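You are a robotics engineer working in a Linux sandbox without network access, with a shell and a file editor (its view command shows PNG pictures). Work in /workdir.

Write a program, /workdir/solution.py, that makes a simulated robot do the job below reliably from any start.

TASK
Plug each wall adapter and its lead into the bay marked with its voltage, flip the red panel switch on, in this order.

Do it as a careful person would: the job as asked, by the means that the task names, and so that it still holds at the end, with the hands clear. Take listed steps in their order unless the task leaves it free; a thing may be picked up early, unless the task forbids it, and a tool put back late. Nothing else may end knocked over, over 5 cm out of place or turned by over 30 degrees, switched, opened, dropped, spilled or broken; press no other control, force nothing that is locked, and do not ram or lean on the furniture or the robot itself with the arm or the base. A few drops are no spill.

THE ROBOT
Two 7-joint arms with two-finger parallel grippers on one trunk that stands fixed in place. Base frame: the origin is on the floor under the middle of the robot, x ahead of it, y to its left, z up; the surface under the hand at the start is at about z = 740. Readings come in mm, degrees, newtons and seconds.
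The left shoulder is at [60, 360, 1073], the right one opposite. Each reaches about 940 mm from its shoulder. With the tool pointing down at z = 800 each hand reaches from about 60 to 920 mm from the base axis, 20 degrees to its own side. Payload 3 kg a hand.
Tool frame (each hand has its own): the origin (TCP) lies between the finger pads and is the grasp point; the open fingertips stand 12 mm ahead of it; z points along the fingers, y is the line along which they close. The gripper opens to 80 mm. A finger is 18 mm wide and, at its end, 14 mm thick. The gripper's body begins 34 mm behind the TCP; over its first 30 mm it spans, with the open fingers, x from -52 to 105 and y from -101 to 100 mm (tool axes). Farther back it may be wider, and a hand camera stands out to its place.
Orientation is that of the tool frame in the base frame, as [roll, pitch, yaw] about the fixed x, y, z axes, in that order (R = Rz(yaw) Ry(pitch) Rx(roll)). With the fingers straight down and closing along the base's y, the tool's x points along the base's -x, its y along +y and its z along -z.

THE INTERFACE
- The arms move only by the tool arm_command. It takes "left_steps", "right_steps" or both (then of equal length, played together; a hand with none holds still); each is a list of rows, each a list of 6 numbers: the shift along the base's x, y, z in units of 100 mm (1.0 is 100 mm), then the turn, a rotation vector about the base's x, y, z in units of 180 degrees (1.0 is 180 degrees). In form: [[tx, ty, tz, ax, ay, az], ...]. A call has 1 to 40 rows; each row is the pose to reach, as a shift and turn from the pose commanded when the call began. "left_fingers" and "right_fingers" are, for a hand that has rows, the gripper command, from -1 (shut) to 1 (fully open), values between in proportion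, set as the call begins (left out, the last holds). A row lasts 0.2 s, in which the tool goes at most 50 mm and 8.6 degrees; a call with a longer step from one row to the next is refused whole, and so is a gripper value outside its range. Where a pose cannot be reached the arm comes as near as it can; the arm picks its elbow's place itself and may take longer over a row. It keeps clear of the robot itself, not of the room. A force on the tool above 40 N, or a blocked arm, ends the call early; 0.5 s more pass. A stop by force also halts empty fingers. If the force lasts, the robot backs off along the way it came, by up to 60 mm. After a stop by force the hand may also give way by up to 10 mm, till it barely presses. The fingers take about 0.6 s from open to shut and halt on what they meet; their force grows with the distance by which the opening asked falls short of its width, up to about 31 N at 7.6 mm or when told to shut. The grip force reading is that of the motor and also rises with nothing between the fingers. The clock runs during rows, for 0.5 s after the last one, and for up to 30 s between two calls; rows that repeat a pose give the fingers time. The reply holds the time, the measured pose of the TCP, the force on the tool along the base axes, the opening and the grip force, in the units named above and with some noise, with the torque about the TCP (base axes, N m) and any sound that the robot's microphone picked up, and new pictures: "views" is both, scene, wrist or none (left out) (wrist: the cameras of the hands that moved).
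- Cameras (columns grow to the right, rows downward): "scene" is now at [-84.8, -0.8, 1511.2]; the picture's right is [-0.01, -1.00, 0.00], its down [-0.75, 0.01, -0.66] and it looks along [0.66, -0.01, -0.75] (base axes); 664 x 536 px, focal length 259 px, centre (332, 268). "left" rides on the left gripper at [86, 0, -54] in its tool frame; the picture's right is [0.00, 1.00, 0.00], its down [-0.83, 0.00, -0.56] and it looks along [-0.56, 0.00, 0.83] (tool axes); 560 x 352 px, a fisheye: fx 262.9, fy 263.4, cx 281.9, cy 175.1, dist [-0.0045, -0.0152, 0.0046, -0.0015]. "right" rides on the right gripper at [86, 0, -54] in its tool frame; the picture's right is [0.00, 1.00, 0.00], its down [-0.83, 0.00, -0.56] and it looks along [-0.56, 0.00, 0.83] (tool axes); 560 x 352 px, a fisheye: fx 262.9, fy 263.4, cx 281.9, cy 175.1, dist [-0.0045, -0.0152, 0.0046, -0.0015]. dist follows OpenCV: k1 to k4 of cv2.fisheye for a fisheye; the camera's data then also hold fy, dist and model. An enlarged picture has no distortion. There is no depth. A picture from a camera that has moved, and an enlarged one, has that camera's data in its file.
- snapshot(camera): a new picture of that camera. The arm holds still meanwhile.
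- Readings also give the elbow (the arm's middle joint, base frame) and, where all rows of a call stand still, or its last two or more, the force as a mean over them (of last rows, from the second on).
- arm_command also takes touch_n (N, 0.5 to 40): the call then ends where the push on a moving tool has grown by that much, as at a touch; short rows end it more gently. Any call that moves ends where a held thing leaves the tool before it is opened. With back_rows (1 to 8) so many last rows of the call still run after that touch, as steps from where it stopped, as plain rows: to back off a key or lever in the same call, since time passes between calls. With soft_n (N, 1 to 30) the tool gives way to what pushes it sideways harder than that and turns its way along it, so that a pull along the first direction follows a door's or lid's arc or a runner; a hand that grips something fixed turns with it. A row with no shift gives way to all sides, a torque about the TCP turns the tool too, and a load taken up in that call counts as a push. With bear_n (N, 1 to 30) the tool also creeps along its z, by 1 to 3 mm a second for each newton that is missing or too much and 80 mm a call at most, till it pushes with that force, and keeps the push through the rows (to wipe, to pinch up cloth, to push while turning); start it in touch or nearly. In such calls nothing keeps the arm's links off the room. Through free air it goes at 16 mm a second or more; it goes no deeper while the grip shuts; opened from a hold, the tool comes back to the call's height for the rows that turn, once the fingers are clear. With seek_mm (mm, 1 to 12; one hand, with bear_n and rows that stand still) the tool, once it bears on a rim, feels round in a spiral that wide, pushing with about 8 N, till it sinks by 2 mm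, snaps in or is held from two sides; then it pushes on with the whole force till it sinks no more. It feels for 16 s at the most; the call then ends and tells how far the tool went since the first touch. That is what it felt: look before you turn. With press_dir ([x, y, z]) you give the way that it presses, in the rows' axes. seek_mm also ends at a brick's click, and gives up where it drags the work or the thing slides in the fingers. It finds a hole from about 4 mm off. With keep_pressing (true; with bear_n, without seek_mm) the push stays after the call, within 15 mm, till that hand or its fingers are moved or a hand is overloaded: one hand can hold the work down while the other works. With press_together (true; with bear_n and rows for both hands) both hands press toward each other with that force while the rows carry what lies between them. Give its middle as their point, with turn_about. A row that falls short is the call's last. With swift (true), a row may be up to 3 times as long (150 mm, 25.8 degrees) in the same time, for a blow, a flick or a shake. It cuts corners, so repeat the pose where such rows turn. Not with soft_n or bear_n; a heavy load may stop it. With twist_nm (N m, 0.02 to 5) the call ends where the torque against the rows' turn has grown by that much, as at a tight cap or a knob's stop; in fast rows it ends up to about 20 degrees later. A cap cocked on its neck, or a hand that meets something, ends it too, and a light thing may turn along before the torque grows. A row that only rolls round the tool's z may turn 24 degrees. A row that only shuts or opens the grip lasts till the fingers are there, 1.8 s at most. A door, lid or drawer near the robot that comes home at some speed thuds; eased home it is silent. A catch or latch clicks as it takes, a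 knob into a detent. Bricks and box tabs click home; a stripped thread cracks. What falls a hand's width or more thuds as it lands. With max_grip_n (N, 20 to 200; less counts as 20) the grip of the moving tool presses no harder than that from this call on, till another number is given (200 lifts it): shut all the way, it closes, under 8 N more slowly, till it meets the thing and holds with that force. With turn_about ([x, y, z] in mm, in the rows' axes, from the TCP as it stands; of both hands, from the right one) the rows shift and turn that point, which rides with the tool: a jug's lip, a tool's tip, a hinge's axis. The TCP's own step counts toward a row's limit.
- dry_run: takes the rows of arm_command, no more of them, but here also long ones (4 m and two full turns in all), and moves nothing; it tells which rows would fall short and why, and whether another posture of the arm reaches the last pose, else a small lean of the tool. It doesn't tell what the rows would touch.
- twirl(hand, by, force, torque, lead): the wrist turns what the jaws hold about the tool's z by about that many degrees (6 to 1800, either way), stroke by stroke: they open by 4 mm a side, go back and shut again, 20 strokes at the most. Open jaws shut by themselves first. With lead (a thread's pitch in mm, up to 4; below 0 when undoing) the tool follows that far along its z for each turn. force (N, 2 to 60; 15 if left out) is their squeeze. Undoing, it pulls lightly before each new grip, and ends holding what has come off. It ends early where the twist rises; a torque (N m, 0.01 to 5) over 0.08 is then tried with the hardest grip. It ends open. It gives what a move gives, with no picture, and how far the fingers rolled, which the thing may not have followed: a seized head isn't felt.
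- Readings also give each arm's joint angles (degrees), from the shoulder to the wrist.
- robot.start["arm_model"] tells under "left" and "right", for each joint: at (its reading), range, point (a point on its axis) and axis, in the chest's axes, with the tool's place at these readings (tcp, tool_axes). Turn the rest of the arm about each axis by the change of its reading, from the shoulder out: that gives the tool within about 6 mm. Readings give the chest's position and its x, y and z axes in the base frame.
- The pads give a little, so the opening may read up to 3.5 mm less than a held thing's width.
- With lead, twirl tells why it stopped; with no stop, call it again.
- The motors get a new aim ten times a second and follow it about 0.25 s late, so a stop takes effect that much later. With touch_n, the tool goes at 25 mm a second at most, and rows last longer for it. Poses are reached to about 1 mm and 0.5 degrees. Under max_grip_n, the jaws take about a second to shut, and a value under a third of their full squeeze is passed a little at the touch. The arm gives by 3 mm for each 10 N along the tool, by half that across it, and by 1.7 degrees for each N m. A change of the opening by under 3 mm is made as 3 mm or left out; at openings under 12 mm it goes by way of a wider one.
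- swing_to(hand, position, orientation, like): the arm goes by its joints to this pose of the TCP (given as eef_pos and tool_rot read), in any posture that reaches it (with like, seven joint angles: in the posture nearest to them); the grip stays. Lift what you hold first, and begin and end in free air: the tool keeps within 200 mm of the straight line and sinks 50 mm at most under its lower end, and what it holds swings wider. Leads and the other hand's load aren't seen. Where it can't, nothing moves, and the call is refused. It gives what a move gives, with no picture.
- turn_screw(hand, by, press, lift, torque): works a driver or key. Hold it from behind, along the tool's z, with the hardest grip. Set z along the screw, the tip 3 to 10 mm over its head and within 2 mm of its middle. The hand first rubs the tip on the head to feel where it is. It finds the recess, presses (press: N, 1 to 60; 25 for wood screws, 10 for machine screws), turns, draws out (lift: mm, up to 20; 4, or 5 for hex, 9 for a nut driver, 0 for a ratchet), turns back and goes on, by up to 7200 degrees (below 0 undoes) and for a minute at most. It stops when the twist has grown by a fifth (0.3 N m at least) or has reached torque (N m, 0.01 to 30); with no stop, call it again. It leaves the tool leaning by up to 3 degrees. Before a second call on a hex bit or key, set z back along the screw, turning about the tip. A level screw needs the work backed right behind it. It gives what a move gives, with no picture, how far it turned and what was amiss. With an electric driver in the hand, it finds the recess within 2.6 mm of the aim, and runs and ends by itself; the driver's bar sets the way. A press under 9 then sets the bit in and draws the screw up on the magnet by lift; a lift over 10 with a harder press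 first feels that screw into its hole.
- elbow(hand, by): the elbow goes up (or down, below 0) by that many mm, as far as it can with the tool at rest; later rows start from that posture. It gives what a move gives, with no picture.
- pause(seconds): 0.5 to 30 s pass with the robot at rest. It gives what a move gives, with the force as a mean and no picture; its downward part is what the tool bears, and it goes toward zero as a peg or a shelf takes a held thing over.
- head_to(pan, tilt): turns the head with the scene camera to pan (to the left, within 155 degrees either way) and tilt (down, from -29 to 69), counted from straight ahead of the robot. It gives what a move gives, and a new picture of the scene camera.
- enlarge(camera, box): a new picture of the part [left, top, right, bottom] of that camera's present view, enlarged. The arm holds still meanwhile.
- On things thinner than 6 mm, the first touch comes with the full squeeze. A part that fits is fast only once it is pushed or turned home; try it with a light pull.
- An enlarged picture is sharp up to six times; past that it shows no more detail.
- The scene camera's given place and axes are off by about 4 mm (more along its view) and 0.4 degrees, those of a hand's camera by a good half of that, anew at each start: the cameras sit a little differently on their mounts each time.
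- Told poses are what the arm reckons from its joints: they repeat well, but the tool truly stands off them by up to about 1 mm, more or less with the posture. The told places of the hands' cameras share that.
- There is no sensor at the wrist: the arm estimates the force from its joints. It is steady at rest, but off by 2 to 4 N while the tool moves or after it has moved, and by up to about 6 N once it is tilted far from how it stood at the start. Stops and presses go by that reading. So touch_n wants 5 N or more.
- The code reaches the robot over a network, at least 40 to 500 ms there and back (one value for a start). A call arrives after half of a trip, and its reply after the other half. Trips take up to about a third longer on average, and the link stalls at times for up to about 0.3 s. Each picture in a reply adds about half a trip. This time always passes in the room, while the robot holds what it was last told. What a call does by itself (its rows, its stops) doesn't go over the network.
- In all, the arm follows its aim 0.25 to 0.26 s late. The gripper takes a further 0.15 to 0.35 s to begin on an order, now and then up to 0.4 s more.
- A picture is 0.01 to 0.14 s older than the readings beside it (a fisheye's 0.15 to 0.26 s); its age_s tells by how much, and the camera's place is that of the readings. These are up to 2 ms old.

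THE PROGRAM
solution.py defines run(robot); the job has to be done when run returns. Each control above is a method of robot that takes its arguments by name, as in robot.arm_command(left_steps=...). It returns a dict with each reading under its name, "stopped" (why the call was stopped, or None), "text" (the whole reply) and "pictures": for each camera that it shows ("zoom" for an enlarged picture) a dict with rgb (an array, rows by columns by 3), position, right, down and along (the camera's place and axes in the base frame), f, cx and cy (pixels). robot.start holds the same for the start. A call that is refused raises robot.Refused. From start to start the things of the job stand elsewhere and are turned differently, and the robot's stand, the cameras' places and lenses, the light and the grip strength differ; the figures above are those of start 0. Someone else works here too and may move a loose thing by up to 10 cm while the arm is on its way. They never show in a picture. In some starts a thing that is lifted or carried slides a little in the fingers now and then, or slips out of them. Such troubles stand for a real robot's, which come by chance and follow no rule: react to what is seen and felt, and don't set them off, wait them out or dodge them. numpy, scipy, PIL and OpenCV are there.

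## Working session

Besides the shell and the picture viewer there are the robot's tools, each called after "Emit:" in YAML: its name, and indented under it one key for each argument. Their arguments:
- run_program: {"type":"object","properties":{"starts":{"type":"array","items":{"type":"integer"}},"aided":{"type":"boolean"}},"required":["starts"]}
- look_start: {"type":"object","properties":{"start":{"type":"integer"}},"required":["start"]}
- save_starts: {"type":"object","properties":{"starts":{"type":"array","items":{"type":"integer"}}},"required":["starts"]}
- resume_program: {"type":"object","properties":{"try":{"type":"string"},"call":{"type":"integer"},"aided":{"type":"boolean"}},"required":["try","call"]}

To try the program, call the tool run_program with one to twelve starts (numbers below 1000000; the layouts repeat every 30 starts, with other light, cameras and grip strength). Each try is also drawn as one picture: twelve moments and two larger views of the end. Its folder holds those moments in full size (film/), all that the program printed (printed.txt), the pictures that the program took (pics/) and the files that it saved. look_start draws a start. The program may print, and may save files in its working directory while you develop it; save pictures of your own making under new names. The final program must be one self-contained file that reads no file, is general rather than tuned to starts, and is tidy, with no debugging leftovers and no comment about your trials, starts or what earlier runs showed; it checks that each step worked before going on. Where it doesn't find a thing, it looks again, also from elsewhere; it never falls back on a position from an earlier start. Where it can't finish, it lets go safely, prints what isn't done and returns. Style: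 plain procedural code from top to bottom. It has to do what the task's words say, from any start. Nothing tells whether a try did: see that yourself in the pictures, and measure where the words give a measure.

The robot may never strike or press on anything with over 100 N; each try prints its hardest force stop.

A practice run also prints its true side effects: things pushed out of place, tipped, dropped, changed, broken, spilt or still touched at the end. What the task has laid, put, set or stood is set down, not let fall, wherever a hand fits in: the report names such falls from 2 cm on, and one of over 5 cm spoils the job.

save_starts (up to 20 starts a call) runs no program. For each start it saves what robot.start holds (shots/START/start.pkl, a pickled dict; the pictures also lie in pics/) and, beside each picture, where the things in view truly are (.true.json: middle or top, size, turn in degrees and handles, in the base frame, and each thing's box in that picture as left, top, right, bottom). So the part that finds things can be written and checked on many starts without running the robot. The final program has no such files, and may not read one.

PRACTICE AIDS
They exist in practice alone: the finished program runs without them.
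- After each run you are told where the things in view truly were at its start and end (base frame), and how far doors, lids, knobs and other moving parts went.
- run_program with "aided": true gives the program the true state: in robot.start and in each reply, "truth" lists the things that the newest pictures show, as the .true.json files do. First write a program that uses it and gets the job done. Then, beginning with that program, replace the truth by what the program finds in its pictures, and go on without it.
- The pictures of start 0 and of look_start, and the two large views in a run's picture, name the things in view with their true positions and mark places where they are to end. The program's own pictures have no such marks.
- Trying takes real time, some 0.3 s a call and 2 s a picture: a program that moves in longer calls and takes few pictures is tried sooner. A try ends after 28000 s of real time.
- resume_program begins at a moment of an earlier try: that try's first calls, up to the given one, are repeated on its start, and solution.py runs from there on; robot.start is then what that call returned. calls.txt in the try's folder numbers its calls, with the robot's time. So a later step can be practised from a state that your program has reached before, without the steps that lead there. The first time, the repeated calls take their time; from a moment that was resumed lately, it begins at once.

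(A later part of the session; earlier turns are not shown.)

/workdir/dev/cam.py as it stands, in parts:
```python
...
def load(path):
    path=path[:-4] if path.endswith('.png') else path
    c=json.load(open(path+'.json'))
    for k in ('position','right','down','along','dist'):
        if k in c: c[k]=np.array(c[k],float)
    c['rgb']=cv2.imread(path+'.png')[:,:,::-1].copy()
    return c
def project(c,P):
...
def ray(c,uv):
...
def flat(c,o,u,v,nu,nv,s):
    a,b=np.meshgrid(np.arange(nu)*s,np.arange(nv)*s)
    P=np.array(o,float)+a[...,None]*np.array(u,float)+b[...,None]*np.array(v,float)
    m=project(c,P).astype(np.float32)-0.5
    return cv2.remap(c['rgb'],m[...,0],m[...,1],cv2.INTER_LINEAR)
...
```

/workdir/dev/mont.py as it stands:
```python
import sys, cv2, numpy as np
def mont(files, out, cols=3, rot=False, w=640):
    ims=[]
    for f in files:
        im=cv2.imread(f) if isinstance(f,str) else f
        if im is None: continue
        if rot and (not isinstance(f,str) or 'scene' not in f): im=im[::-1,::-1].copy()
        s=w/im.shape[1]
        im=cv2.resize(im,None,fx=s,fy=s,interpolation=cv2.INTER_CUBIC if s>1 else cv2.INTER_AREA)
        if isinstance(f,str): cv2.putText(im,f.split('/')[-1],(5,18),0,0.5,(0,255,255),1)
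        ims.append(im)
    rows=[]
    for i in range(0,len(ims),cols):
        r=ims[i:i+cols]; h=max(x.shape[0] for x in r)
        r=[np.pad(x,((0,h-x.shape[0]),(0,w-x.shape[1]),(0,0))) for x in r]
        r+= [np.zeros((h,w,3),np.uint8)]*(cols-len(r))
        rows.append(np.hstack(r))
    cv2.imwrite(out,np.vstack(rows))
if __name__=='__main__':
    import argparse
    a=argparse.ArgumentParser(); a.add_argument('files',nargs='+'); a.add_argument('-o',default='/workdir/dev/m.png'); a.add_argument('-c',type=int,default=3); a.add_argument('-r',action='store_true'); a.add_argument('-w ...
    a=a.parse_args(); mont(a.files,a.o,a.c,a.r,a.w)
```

```bash
cd /workdir && ls runs/007_start1 runs/007_start1/pics && cat shots/1/pics/*scene*.true.json | head -c 3500
```

```text
runs/007_start1:
calls.txt
film
film.png
log.pkl
pics
printed.txt
solution.py

runs/007_start1/pics:
000_left.json
000_left.png
000_right.json
000_right.png
000_scene.json
000_scene.png
001_zoom.json
001_zoom.png
002_zoom.json
002_zoom.png
003_right.json
003_right.png
007_right.json
007_right.png
009_zoom.json
009_zoom.png
010_right.json
010_right.png
011_right.json
011_right.png
012_right.json
012_right.png
014_right.json
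014_right.png
016_left.json
016_left.png
021_left.json
021_left.png
022_zoom.json
022_zoom.png
023_left.json
023_left.png
024_left.json
024_left.png
026_left.json
026_left.png
027_left.json
027_left.png
030_scene.json
030_scene.png
{"time_s": 0.0, "things": [{"name": "five volt lead", "centre": [419.0, 170.0, 743.0], "corners": [[529.0, 144.0, 745.0], [484.0, 201.0, 754.0], [349.0, 195.0, 742.0], [349.0, 154.0, 742.0]], "top_z": 754.0, "box": [297, 278, 326, 325]}, {"name": "five volt wall adapter", "centre": [534.0, 200.0, 754.0], "size": [42.0, 28.0, 99.0], "yaw": -91.0, "tilt": 90, "foot_top_z": [740.0, 768.0], "box": [302, 262, 318, 285]}, {"name": "five volt barrel plug", "centre": [551.0, 144.0, 745.0], "size": [11.0, 11.0, 45.0], "yaw": -91.0, "tilt": 90, "foot_top_z": [740.0, 751.0]}, {"name": "nine volt lead", "centre": [478.0, 277.0, 743.0], "corners": [[586.0, 309.0, 745.0], [519.0, 336.0, 754.0], [405.0, 264.0, 742.0], [425.0, 229.0, 742.0]], "top_z": 754.0, "box": [271, 260, 297, 304]}, {"name": "nine volt wall adapter", "centre": [563.0, 360.0, 754.0], "size": [42.0, 28.0, 99.0], "yaw": -61.0, "tilt": 90, "foot_top_z": [740.0, 768.0], "box": [261, 251, 277, 272]}, {"name": "nine volt barrel plug", "centre": [605.0, 320.0, 745.0], "size": [11.0, 11.0, 45.0], "yaw": -61.0, "tilt": 90, "foot_top_z": [740.0, 751.0]}, {"name": "twelve volt lead", "centre": [501.0, 58.0, 743.0], "corners": [[613.0, 39.0, 745.0], [564.0, 93.0, 754.0], [430.0, 78.0, 742.0], [432.0, 37.0, 742.0]], "top_z": 754.0, "box": [337, 264, 359, 308]}, {"name": "twelve volt wall adapter", "centre": [614.0, 95.0, 754.0], "size": [42.0, 28.0, 99.0], "yaw": -87.0, "tilt": 90, "foot_top_z": [740.0, 768.0], "box": [337, 250, 350, 271]}, {"name": "twelve volt barrel plug", "centre": [635.0, 40.0, 745.0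], "size": [11.0, 11.0, 45.0], "yaw": -87.0, "tilt": 90, "foot_top_z": [740.0, 751.0]}, {"name": "fifteen volt lead", "centre": [489.0, -163.0, 744.0], "corners": [[566.0, -159.0, 754.0], [439.0, -112.0, 742.0], [419.0, -151.0, 742.0], [576.0, -228.0, 745.0]], "top_z": 754.0, "box": [399, 280, 436, 319]}, {"name": "fifteen volt wall adapter", "centre": [613.0, -178.0, 754.0], "size": [42.0, 28.0, 99.0], "yaw": -113.0, "tilt": 90, "foot_top_z": [740.0, 768.0], "box": [411, 261, 430, 282]}, {"name": "fifteen volt barrel plug", "centre": [597.0, -234.0, 745.0], "size": [11.0, 11.0, 45.0], "yaw": -107.0, "tilt": 90, "foot_top_z": [740.0, 751.0]}, {"name": "nineteen volt lead", "centre": [475.0, -117.0, 744.0], "corners": [[588.0, -113.0, 745.0], [530.0, -70.0, 754.0], [402.0, -111.0, 742.0], [412.0, -151.0, 745.0]], "top_z": 754.0, "box": [388, 275, 415, 323]}, {"name": "nineteen volt wall adapter", "centre": [579.0, -58.0, 754.0], "size": [42.0, 28.0, 99.0], "yaw": -76.0, "tilt": 90, "foot_top_z": [740.0, 768.0], "box": [378, 263, 394, 285]}, {"name": "nineteen volt barrel plug", "centre": [609.0, -108.0, 745.0], "size": [11.0, 11.0, 45.0], "yaw": -76.0, "tilt": 90, "foot_top_z": [739.0, 752.0]}, {"name": "red panel switch", "centre": [674.0, -237.0, 792.0], "handles": [[670.0, -237.0, 791.0]], "moves": "turns", "axis": [0.0, 1.0, 0.0], "pivot": [695.0, -237.0, 802.0], "now": -25.0, "shut_open": [-25.0, 25.0], "box": [438, 247, 442, 257]}]}
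```

```bash
cd /workdir && python3 dev/mont.py runs/007_start7/pics/{001_zoom,002_zoom,030_scene}.png runs/007_start7/pics/000_scene.png -c 2 -w 800 -o dev/m.png; python3 dev/mont.py $(ls runs/007_start7/pics/*.png | grep -v -e 000_ -e 001_ -e 002_ -e 030_) -c 4 -w 480 -o dev/m1.png; cat runs/007_start7/calls.txt | cut -c1-200
```

```text
1 0.1 s enlarge
2 0.6 s enlarge
3 3.7 s arm_command
4 7.0 s arm_command
5 10.2 s arm_command
6 12.8 s arm_command
7 13.2 s enlarge
8 15.5 s arm_command
9 17.2 s arm_command
10 20.1 s arm_command
11 21.8 s arm_command
12 24.9 s arm_command
13 27.3 s arm_command
14 30.6 s arm_command
15 33.8 s arm_command
16 36.8 s arm_command
17 37.2 s enlarge
18 40.1 s arm_command
19 41.8 s arm_command
20 44.1 s arm_command
21 45.8 s arm_command
22 48.5 s arm_command
23 48.8 s snapshot
```

View /workdir/dev/m.png

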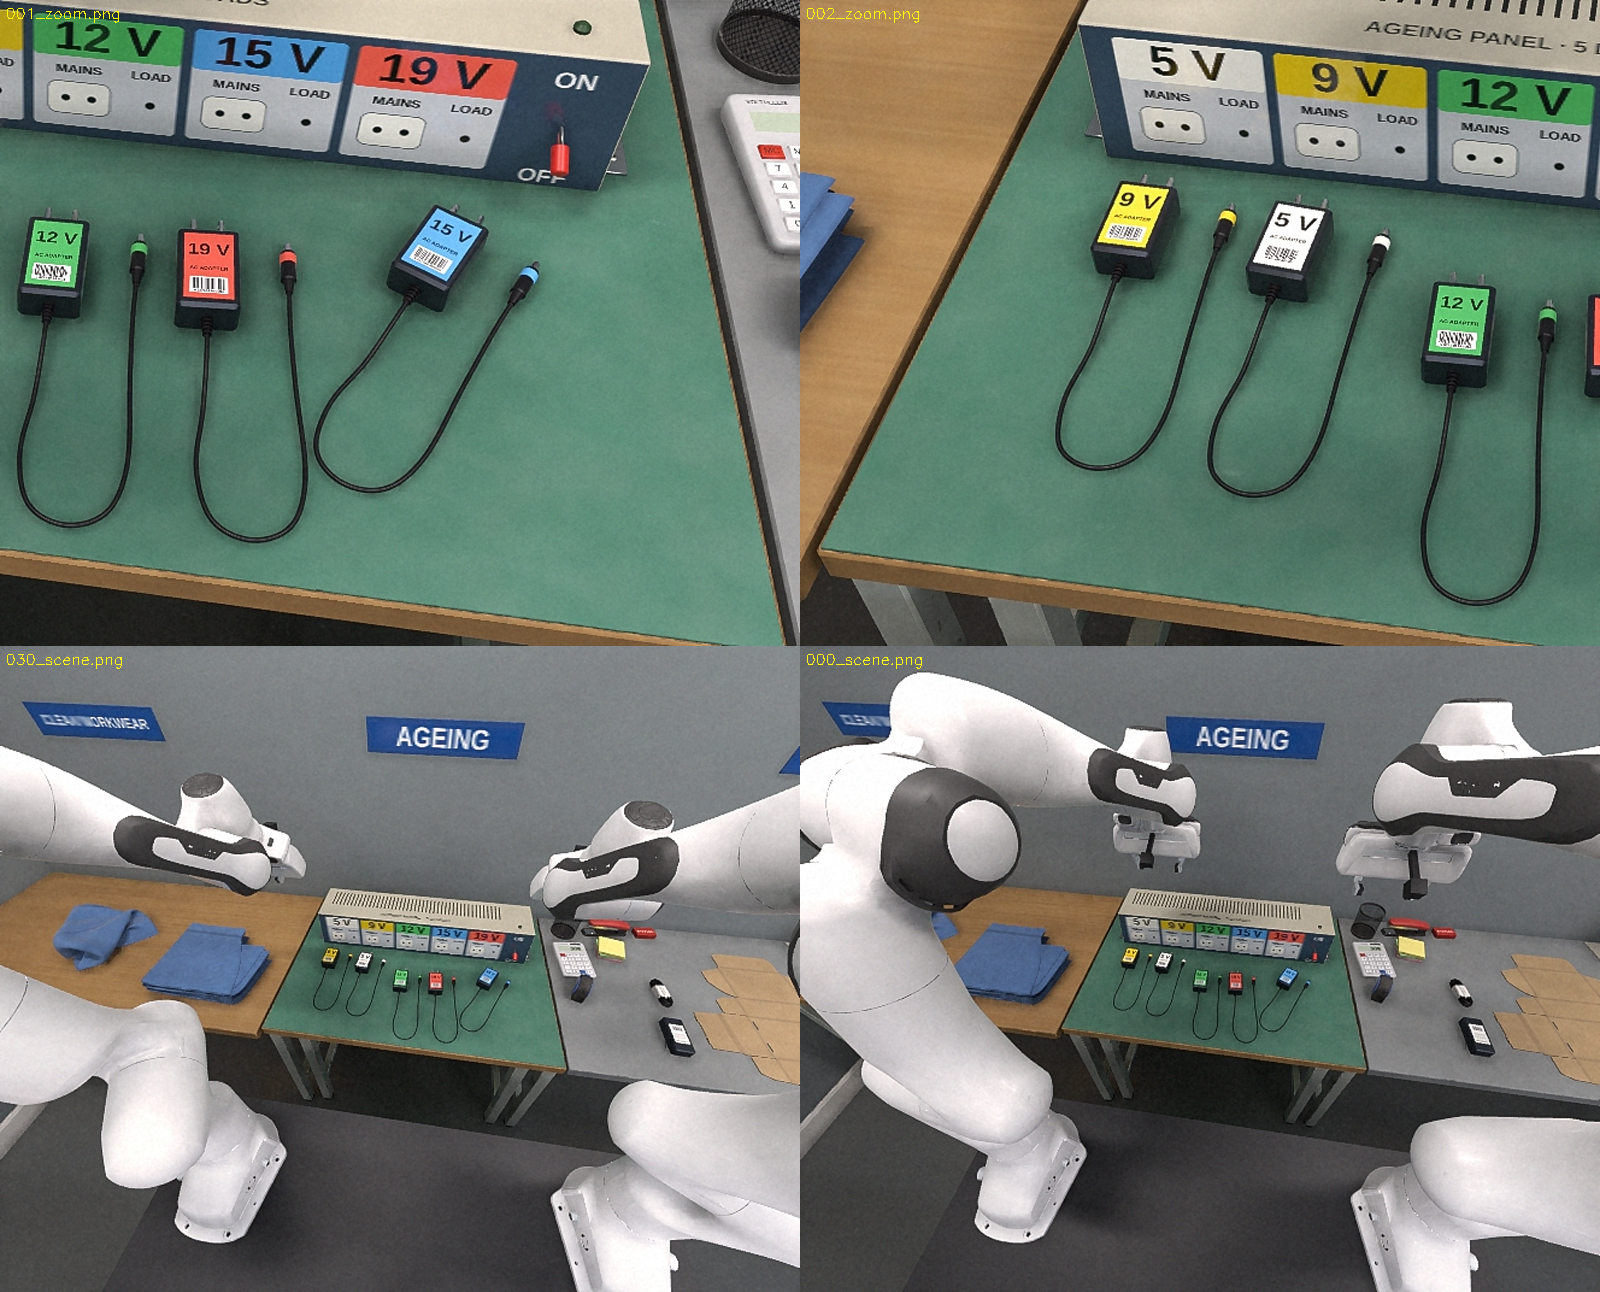

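View /workdir/dev/m1.png

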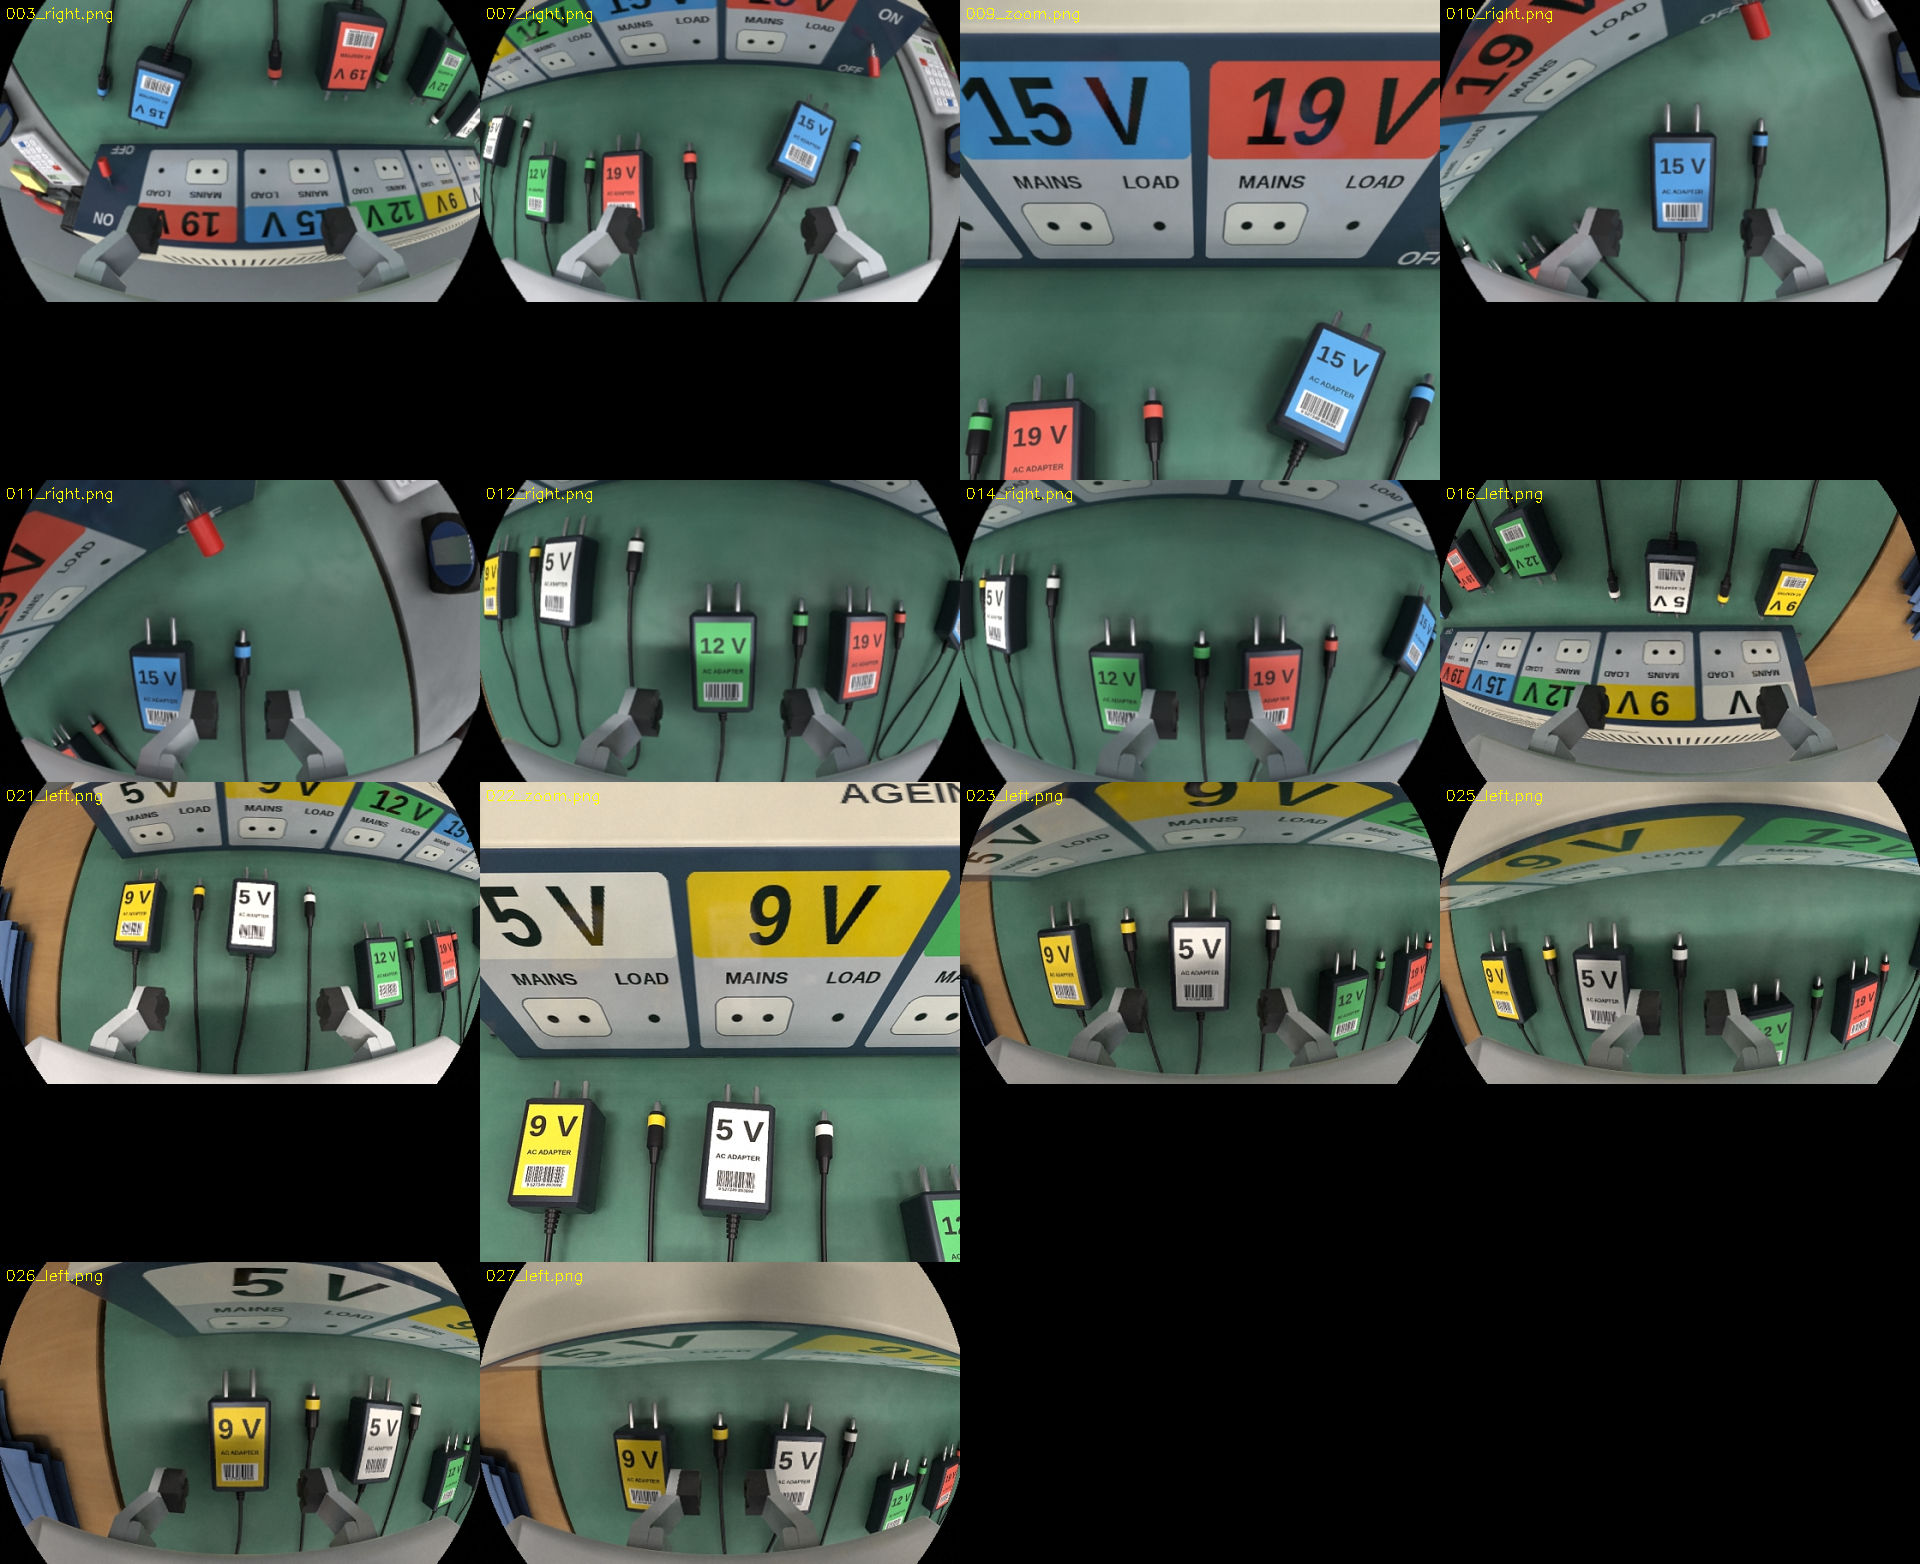

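```bash
cd /workdir && cat > dev/data.py <<'E'
import pickle, glob, numpy as np, cv2, sys
sys.path.insert(0,'/workdir/dev')
STARTS=[1,3,5,6,7,10,11,12,13,14,17,19]
def log(s): return pickle.load(open(f'/workdir/runs/007_start{s}/log.pkl','rb'))
def pic(r):
    c=dict(list(r['pictures'].values())[-1])
    for k in ('position','right','down','along','dist'):
        if k in c: c[k]=np.array(c[k],float)
    return c
def tr(r,name):
    for t in r['truth']:
        if t['name']==name: return t
E
cat > dev/t4.py <<'E'
from data import *
from cam import *
from mont import mont
ims=[]
for s in STARTS:
    L=log(s); px,py,_=tr(L[0][1],'red panel switch')['pivot']
    a=flat(pic(L[1][1]),[px+60,py+700,750],[0,-1,0],[-1,0,0],830,480,1)
    b=flat(pic(L[2][1]),[px+60,py+700,750],[0,-1,0],[-1,0,0],830,480,1)
    a[:,:400]=b[:,:400]
    a=np.ascontiguousarray(a[:,:,::-1]); cv2.putText(a,f'{s} {px} {py}',(5,470),0,0.7,(0,255,255),2)
    ims.append(a)
mont(ims,'/workdir/dev/m.png',3,False,664)
print({k:(v if k!='rgb' else v.shape) for k,v in pic(L[1][1]).items()})
print({k:(v if k!='rgb' else v.shape) for k,v in pic(L[4][1]).items()})
print({k:(v if k!='rgb' else v.shape) for k,v in pic(L[5][1]).items()})
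print(L[4][1]['text'])
E
cd dev && python3 t4.py
```

```text
{'position': array([ -81.5,    4.7, 1517. ]), 'right': array([ 0.0569, -0.9984,  0.    ]), 'down': array([-0.6994, -0.0398, -0.7137]), 'along': array([ 0.7125,  0.0406, -0.7005]), 'f': 1335.7, 'cx': 20.5, 'cy': 157.3, 'age_s': 0.051, 'rgb': (536, 664, 3)}
{'position': array([ 598.5, -137.1,  940. ]), 'right': array([ 0.0018, -1.    ,  0.0015]), 'down': array([-0.9624, -0.0022, -0.2713]), 'along': array([ 0.2713, -0.001 , -0.9624]), 'f': 262.9, 'cx': 281.9, 'cy': 175.1, 'fy': 263.4, 'dist': array([-0.0045, -0.0152,  0.0046, -0.0015]), 'model': 'fisheye', 'age_s': 0.225, 'rgb': (352, 560, 3)}
{'position': array([ 598.7, -137.1,  940. ]), 'right': array([ 0.0014, -1.    ,  0.0014]), 'down': array([-0.9626, -0.0018, -0.2709]), 'along': array([ 0.2709, -0.001 , -0.9626]), 'f': 385.1, 'cx': 279.6, 'cy': 465.7, 'age_s': 0.245, 'rgb': (560, 560, 3)}
time_s: 13.4
left_eef_pos: [645.4, 253.2, 1083.8]
left_tool_rot: [-180.0, 0.0, -180.0]
left_ft_force: [1.6, 2.1, -0.6]
left_mean force: [1.58, 2.05, -0.73]
left_moment: [-0.22, 0.12, -0.01]
left_width: 80.0
left_grip_force: 0.0
left_joint angles: [6.3, 7.6, 4.2, 107.0, -0.6, 65.4, 10.8]
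left_elbow: [181.9, 340.0, 1375.1]
right_eef_pos: [585.2, -137.1, 839.8]
right_tool_rot: [179.8, -49.9, 0.2]
right_ft_force: [2.0, 1.1, 0.7]
right_mean force: [2.17, 1.26, 0.73]
right_moment: [-0.07, 0.04, -0.12]
right_width: 80.0
right_grip_force: 0.2
right_joint angles: [1.2, 24.6, 22.4, 129.9, -133.6, 31.8, -34.8]
right_elbow: [260.2, -324.0, 1328.0]
right joints allow a turn about the tool's z of: [210.0, -240.0]
chest position: [0.1, -0.0, 1073.1]
chest axes: [[1.0, 0.0, 0.0], [0.0, 1.0, 0.0], [0.0, 0.0, 1.0]]
head pan, tilt: [3.3, 44.5]
```

View /workdir/dev/m.png

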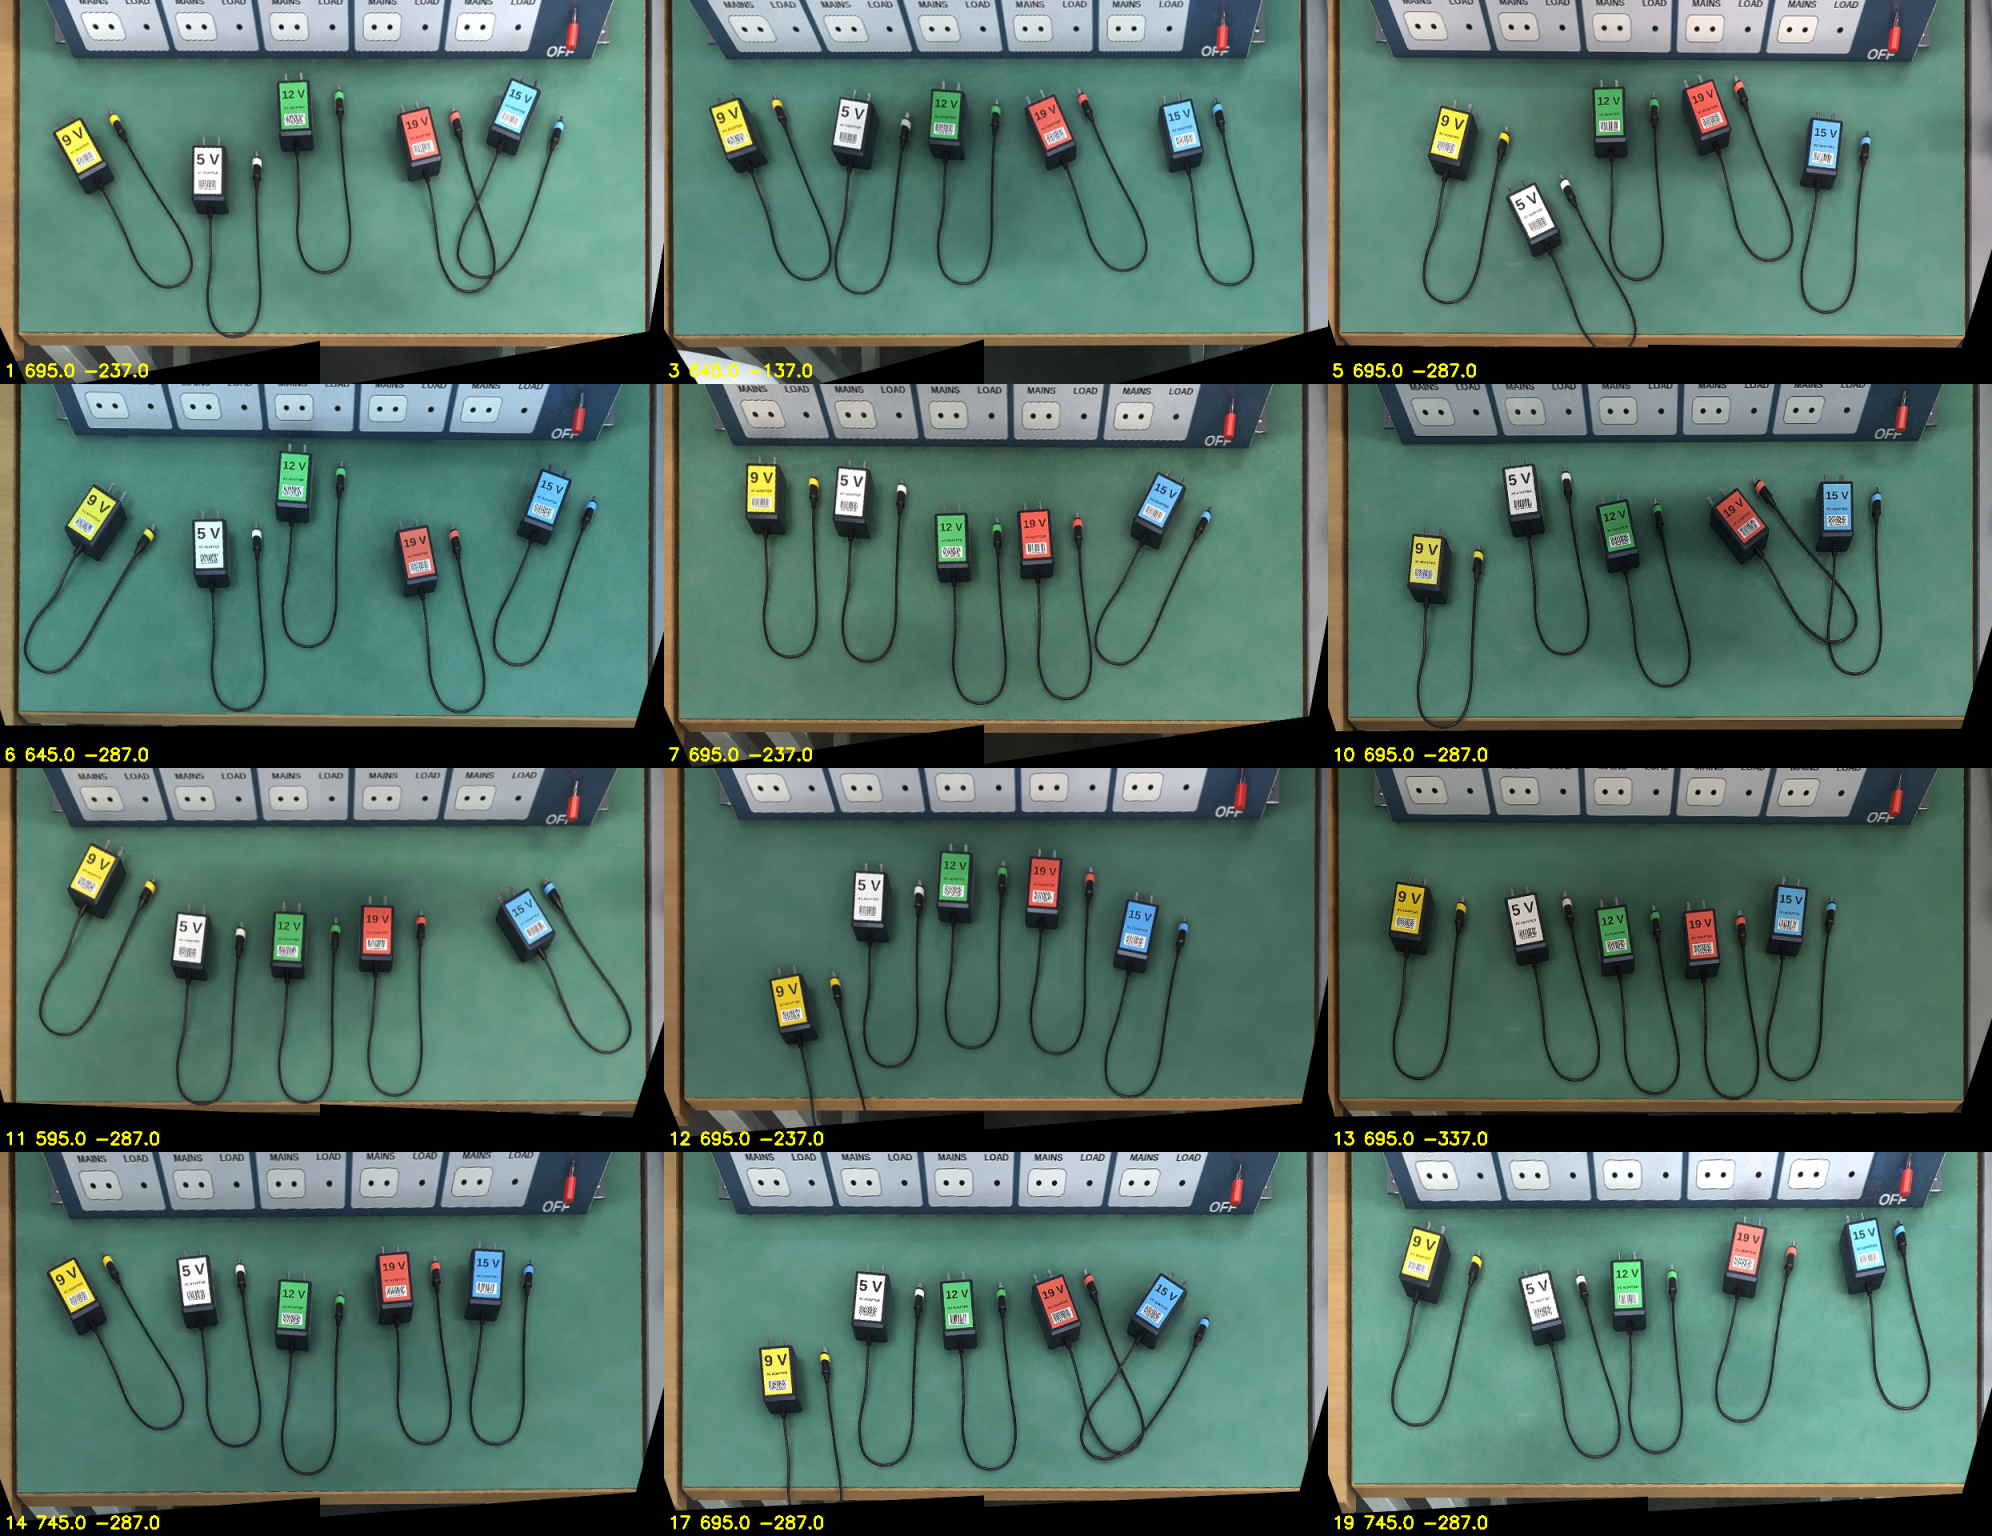

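```bash
cd /workdir && cat > dev/t5.py <<'E'
from data import *
from cam import *
from mont import mont
from scipy.optimize import least_squares
from scipy.spatial.transform import Rotation as Rot
HOLES=np.array([[0,113+112*k+d,780] for k in range(5) for d in (9.5,-9.5,-52)],float)
def holes(c,px,py):
    out=[]
    for H in HOLES:
        P=H+[px,py,0]
        d=P-c['position']; 
        uv=project(c,P)
        h,w=c['rgb'].shape[:2]
        if not(12<uv[0]<w-12 and 12<uv[1]<h-12) or abs(d[1])>1.2*d[0] : continue
        g=flat(c,P+[0,9,9],[0,-1,0],[0,0,-1],73,73,0.25).astype(np.float32).mean(2)
        b=cv2.GaussianBlur(g,(0,0),5)
        j,i=np.unravel_index(b.argmin(),b.shape)
        yy,xx=np.mgrid[:73,:73]
        for _ in range(3):
            m=(np.hypot(xx-i,yy-j)<19)
            lo,hi=np.percentile(g[m],5),np.percentile(g[m],85)
            wgt=np.clip((0.8*hi+0.2*lo-g)/(0.6*(hi-lo)),0,1)*m
            i,j=(wgt*xx).sum()/wgt.sum(),(wgt*yy).sum()/wgt.sum()
        dia=2*np.sqrt(wgt.sum()/np.pi)*0.25
        Q=P+[0,9-i*0.25,9-j*0.25]
        if lo<0.5*hi and 4.5<dia<8: out.append((H,ray(c,project(c,Q)),Q-P,dia))
    return out
for s in STARTS:
    L=log(s); px,py,_=tr(L[0][1],'red panel switch')['pivot']
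    for hand in ('right','left'):
        obs=[]
        for tag,r in L:
            if tag.startswith(hand+' cal'):
                c=pic(r); A=np.stack([c['right'],c['down'],c['along']],1)
                hs=holes(c,px,py)
                for H,d,e,dia in hs: obs.append((c['position'],A,A.T@d,H))
                if s in (1,): print(tag,[(int(H[1]),np.round(e[1:],1).tolist(),round(dia,1)) for H,d,e,dia in hs])
        def res(v):
            Rp=Rot.from_euler('z',v[2],degrees=True).as_matrix(); Rc=Rot.from_rotvec(v[6:9],degrees=True).as_matrix()
            out=[]
            for p,A,d,H in obs:
                w=Rp@H+[px+v[0],py+v[1],0]-(p+A@v[3:6]); dd=A@Rc@d
                out+=list(np.cross(w,dd)/0.3)
            return np.r_[out,v[3:6]/2.5,v[6:9]/0.25]
        o=least_squares(res,np.zeros(9),loss='soft_l1')
        yc=150 if hand=='right' else 470
        print(s,hand,len(obs),'panel dx,dy,yaw',np.round([o.x[0]-np.radians(o.x[2])*yc,o.x[1],o.x[2]],2),'cam',np.round(o.x[3:],2),'rms',round(0.3*np.sqrt(np.mean(o.fun[:-6]**2)*3),2))
E
cd dev && python3 t5.py
```

```text
right cal0 [(122, [-0.3, 0.7], np.float32(5.5)), (103, [-0.2, 0.7], np.float32(5.5)), (61, [-0.1, 0.8], np.float32(5.7)), (234, [-0.2, 0.6], np.float32(5.5)), (215, [-0.2, 0.6], np.float32(5.5)), (173, [-0.2, 0.6], np.float32(6.0)), (346, [0.1, 0.6], np.float32(5.4)), (327, [0.1, 0.6], np.float32(5.4)), (285, [-0.1, 0.6], np.float32(5.7)), (397, [0.4, 0.6], np.float32(5.7))]
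right cal1 [(122, [-0.9, -2.1], np.float32(5.5)), (103, [-1.0, -2.0], np.float32(5.5)), (61, [-1.3, -1.8], np.float32(5.8)), (234, [-0.1, -2.7], np.float32(5.5)), (215, [-0.2, -2.6], np.float32(5.6)), (173, [-0.6, -2.4], np.float32(5.9)), (285, [0.3, -3.0], np.float32(5.7))]/workdir/dev/t5.py:22: RuntimeWarning: divide by zero encountered in divide
  wgt=np.clip((0.8*hi+0.2*lo-g)/(0.6*(hi-lo)),0,1)*m
/workdir/dev/t5.py:22: RuntimeWarning: invalid value encountered in divide
  wgt=np.clip((0.8*hi+0.2*lo-g)/(0.6*(hi-lo)),0,1)*m
Traceback (most recent call last):
  File "/workdir/dev/t5.py", line 35, in <module>
    hs=holes(c,px,py)
  File "/workdir/dev/t5.py", line 21, in holes
    lo,hi=np.percentile(g[m],5),np.percentile(g[m],85)
          ~~~~~~~~~~~~~^^^^^^^^
IndexError: index -1 is out of bounds for axis 0 with size 0
```

```bash
cd /workdir/dev && sed -i 's/(0.6\*(hi-lo)),0,1)\*m/(0.6*(hi-lo)+1e-3),0,1)*m+1e-9/; s/round(dia,1))/round(float(dia),1))/' t5.py && python3 t5.py
```

```text
right cal0 [(122, [-0.3, 0.7], 5.5), (103, [-0.2, 0.7], 5.5), (61, [-0.1, 0.8], 5.7), (234, [-0.2, 0.6], 5.5), (215, [-0.2, 0.6], 5.5), (173, [-0.2, 0.6], 6.0), (346, [0.1, 0.6], 5.4), (327, [0.1, 0.6], 5.4), (285, [-0.1, 0.6], 5.7), (397, [0.4, 0.6], 5.7)]
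right cal1 [(122, [-0.9, -2.1], 5.5), (103, [-1.0, -2.0], 5.5), (61, [-1.3, -1.8], 5.8), (234, [-0.1, -2.7], 5.5), (215, [-0.2, -2.6], 5.6), (173, [-0.6, -2.4], 5.9), (285, [0.3, -3.0], 5.7)]
right cal1z [(122, [-0.8, -2.0], 6.1), (103, [-0.9, -2.0], 6.0), (61, [-1.2, -1.8], 6.5), (234, [0.1, -2.5], 6.1), (215, [-0.0, -2.5], 6.1), (173, [-0.4, -2.3], 6.5), (285, [0.6, -2.7], 6.6)]
1 right 24 panel dx,dy,yaw [-0.55 -0.51  0.12] cam [ 0.4  -0.28 -0.61  0.15 -0.15 -0.01] rms 0.1
left cal0 [(234, [-4.2, -2.6], 5.5), (346, [-3.1, -3.3], 5.5), (327, [-3.3, -3.2], 5.4), (285, [-3.7, -2.9], 5.7), (458, [-1.7, -3.8], 5.6), (439, [-1.9, -3.7], 5.5), (397, [-2.5, -3.5], 5.8), (570, [-0.1, -4.3], 5.5), (551, [-0.3, -4.2], 5.6), (509, [-0.9, -4.0], 5.9)]
left cal1 [(346, [4.9, 4.0], 5.4), (327, [5.3, 4.0], 5.4), (458, [3.0, 3.8], 5.5), (439, [3.3, 3.8], 5.5), (397, [4.0, 3.9], 5.8), (570, [1.7, 3.4], 5.5), (551, [1.9, 3.5], 5.5), (509, [2.3, 3.6], 5.8)]
left cal1z [(346, [4.4, 3.9], 5.9), (458, [2.6, 3.7], 6.0), (439, [2.9, 3.8], 5.9), (397, [3.5, 3.8], 6.4), (570, [1.5, 3.6], 5.9), (551, [1.7, 3.6], 6.0), (509, [2.0, 3.7], 6.4)]
1 left 25 panel dx,dy,yaw [-0.57  0.57  0.16] cam [ 1.12  2.47  0.56 -0.13  0.22  0.11] rms 0.14
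3 right 24 panel dx,dy,yaw [-0.36  0.44  0.15] cam [ 2.    0.21 -6.93  0.28 -0.01 -0.17] rms 0.17
3 left 25 panel dx,dy,yaw [-0.18 -0.08 -0.04] cam [-0.25 -1.63 -3.86 -0.12 -0.05 -0.19] rms 0.08
5 right 23 panel dx,dy,yaw [-0.75 -0.52  0.03] cam [ 1.88  1.12 -4.24  0.15 -0.09  0.03] rms 0.08
5 left 25 panel dx,dy,yaw [-1.69 -0.35  0.1 ] cam [ 0.37  1.87 -3.16  0.09 -0.02  0.23] rms 0.28
6 right 24 panel dx,dy,yaw [-1.38  0.33  0.2 ] cam [-0.5  -2.34 -0.68  0.08 -0.22 -0.15] rms 0.12
6 left 25 panel dx,dy,yaw [-1.1   1.04  0.26] cam [-1.35  1.24  0.37 -0.03 -0.02  0.05] rms 0.17
7 right 23 panel dx,dy,yaw [ 1.19 -0.81 -0.08] cam [ 0.4   0.82  2.71 -0.16 -0.12 -0.03] rms 0.06
7 left 24 panel dx,dy,yaw [ 0.73  1.89 -0.09] cam [-0.72  1.76 -8.42  0.21 -0.02  0.13] rms 2.44
10 right 23 panel dx,dy,yaw [-0.89 -0.47 -0.05] cam [-2.41  2.35  0.41 -0.07 -0.18  0.08] rms 0.09
10 left 25 panel dx,dy,yaw [-1.12 -0.45 -0.04] cam [ 0.24  3.31 -0.97  0.1   0.12  0.35] rms 0.1
11 right 24 panel dx,dy,yaw [-2.27  1.04  0.1 ] cam [ 0.24 -0.98 -2.52  0.02 -0.13 -0.38] rms 0.1
11 left 25 panel dx,dy,yaw [-1.37 -0.21  0.02] cam [ 2.11 -0.63  2.95 -0.06 -0.06 -0.02] rms 0.07
12 right 23 panel dx,dy,yaw [0.17 0.34 0.08] cam [ 1.38 -1.14  3.2  -0.16 -0.32 -0.07] rms 0.17
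12 left 24 panel dx,dy,yaw [-1.2   0.28 -0.04] cam [-0.09 -0.45  1.18  0.12  0.02 -0.04] rms 0.08
13 right 23 panel dx,dy,yaw [ 0.01 -0.21 -0.06] cam [-0.25  0.45  0.47 -0.02 -0.   -0.19] rms 0.07
13 left 25 panel dx,dy,yaw [-1.67  0.9   0.09] cam [-0.22 -0.05 -0.02  0.09  0.14 -0.12] rms 0.1
14 right 24 panel dx,dy,yaw [-0.47  0.22  0.13] cam [-0.62  0.33 -3.48 -0.22 -0.   -0.24] rms 0.14
14 left 25 panel dx,dy,yaw [-0.3  -0.29  0.15] cam [ 1.14  1.15  3.07 -0.04  0.06 -0.05] rms 0.05
17 right 24 panel dx,dy,yaw [-1.33 -0.51  0.04] cam [ 2.65  0.06 -2.68  0.01 -0.14 -0.14] rms 0.08
17 left 25 panel dx,dy,yaw [-0.8   0.43  0.08] cam [-0.41  0.57 -1.52 -0.12 -0.02 -0.08] rms 0.05
19 right 23 panel dx,dy,yaw [ 0.05 -0.08  0.07] cam [-0.15 -0.25  0.13 -0.08 -0.16 -0.08] rms 0.09
19 left 25 panel dx,dy,yaw [-1.18  0.26  0.08] cam [ 0.39  0.58  5.35  0.02 -0.03 -0.32] rms 0.09
```

```bash
cd /workdir/dev && cat > calib.py <<'E'
from data import *
from cam import *
from scipy.optimize import least_squares
from scipy.spatial.transform import Rotation as Rot
src=open('/workdir/dev/t5.py').read()
exec(src[src.index('HOLES='):src.index('for s in STARTS')])
def calib(L,hand):
    px,py,_=tr(L[0][1],'red panel switch')['pivot']
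    obs=[]
    for tag,r in L:
        if tag.startswith(hand+' cal'):
            c=pic(r); A=np.stack([c['right'],c['down'],c['along']],1)
            for H,d,e,dia in holes(c,px,py): obs.append((c['position'],A,A.T@d,H))
    def res(v):
        Rp=Rot.from_euler('z',v[2],degrees=True).as_matrix(); Rc=Rot.from_rotvec(v[6:9],degrees=True).as_matrix()
        out=[]
        for p,A,d,H in obs:
            w=Rp@H+[px+v[0],py+v[1],0]-(p+A@v[3:6]); dd=A@Rc@d
            out+=list(np.cross(w,dd)/0.3)
        return np.r_[out,v[3:6]/2.5,v[6:9]/0.25]
    o=least_squares(res,np.zeros(9),loss='soft_l1')
    o=least_squares(res,o.x,loss='cauchy')
    return o.x
def fix(c,v):
    c=dict(c); A=np.stack([c['right'],c['down'],c['along']],1)
    c['position']=c['position']+A@v[3:6]
    c['right'],c['down'],c['along']=(A@Rot.from_rotvec(v[6:9],degrees=True).as_matrix()).T
    return c
if __name__=='__main__':
    C={(s,h):calib(log(s),h) for s in STARTS for h in ('left','right')}
    pickle.dump(C,open('/workdir/dev/cal.pkl','wb'))
E
python3 calib.py && cat > t6.py <<'E'
from calib import *
from mont import mont
C=pickle.load(open('cal.pkl','rb'))
acc={}
def add(k,im): acc.setdefault(k,[]).append(im.astype(np.float32))
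for s in STARTS:
    L=log(s); px,py,_=tr(L[0][1],'red panel switch')['pivot']
    for tag,r in L:
        w=tag.split()
        if len(w)<2: continue
        v=C[s,w[0]]; c=fix(pic(r),v)
        Rp=Rot.from_euler('z',v[2],degrees=True).as_matrix(); o=np.array([px+v[0],py+v[1],0])
        if w[1]=='cal1z' and w[0]=='right': add('face',flat(c,o+Rp@[0,270,870],-Rp[:,1],[0,0,-1],1300,540,0.25))
        if w[1]=='cal1' and w[0]=='right': add('face2',flat(c,o+Rp@[0,270,870],-Rp[:,1],[0,0,-1],1300,540,0.25))
        if w[1]=='hover':
            t=tr(L[0][1],' '.join(w[2:])); a=np.radians(t['yaw']+90); f=np.array([np.cos(a),np.sin(a),0]); l=np.array([-f[1],f[0],0])
            P=np.array(t['centre'],float)
            if 'adapter' in tag: P[2]=768; add('A'+w[2],flat(c,P+60*f+30*l,-l,-f,300,600,0.2))
            else: P[2]=745.5; add('P'+w[2],flat(c,P+30*f+15*l,-l,-f,300,600,0.1))
def grid(im,s,step):
    im=im.copy()
    for k in range(0,im.shape[1],int(round(step/s))): im[:12,k]=(255,0,255)
    for k in range(0,im.shape[0],int(round(step/s))): im[k,:12]=(255,0,255)
    return im
M={k:np.median(v,0).astype(np.uint8) for k,v in acc.items()}
pickle.dump((M,acc),open('avg.pkl','wb'))
cv2.imwrite('m.png',np.vstack([grid(M['face'],.25,10),grid(M['face2'],.25,10)])[:,:,::-1])
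cv2.imwrite('m1.png',np.vstack([np.hstack([grid(M['A'+k],.2,10) for k in ('five','nine','twelve','fifteen')]),np.hstack([grid(M['P'+k],.1,5) for k in ('five','nine','twelve','fifteen')])])[:,:,::-1])
E
python3 t6.py
```

```text
(no output)
```

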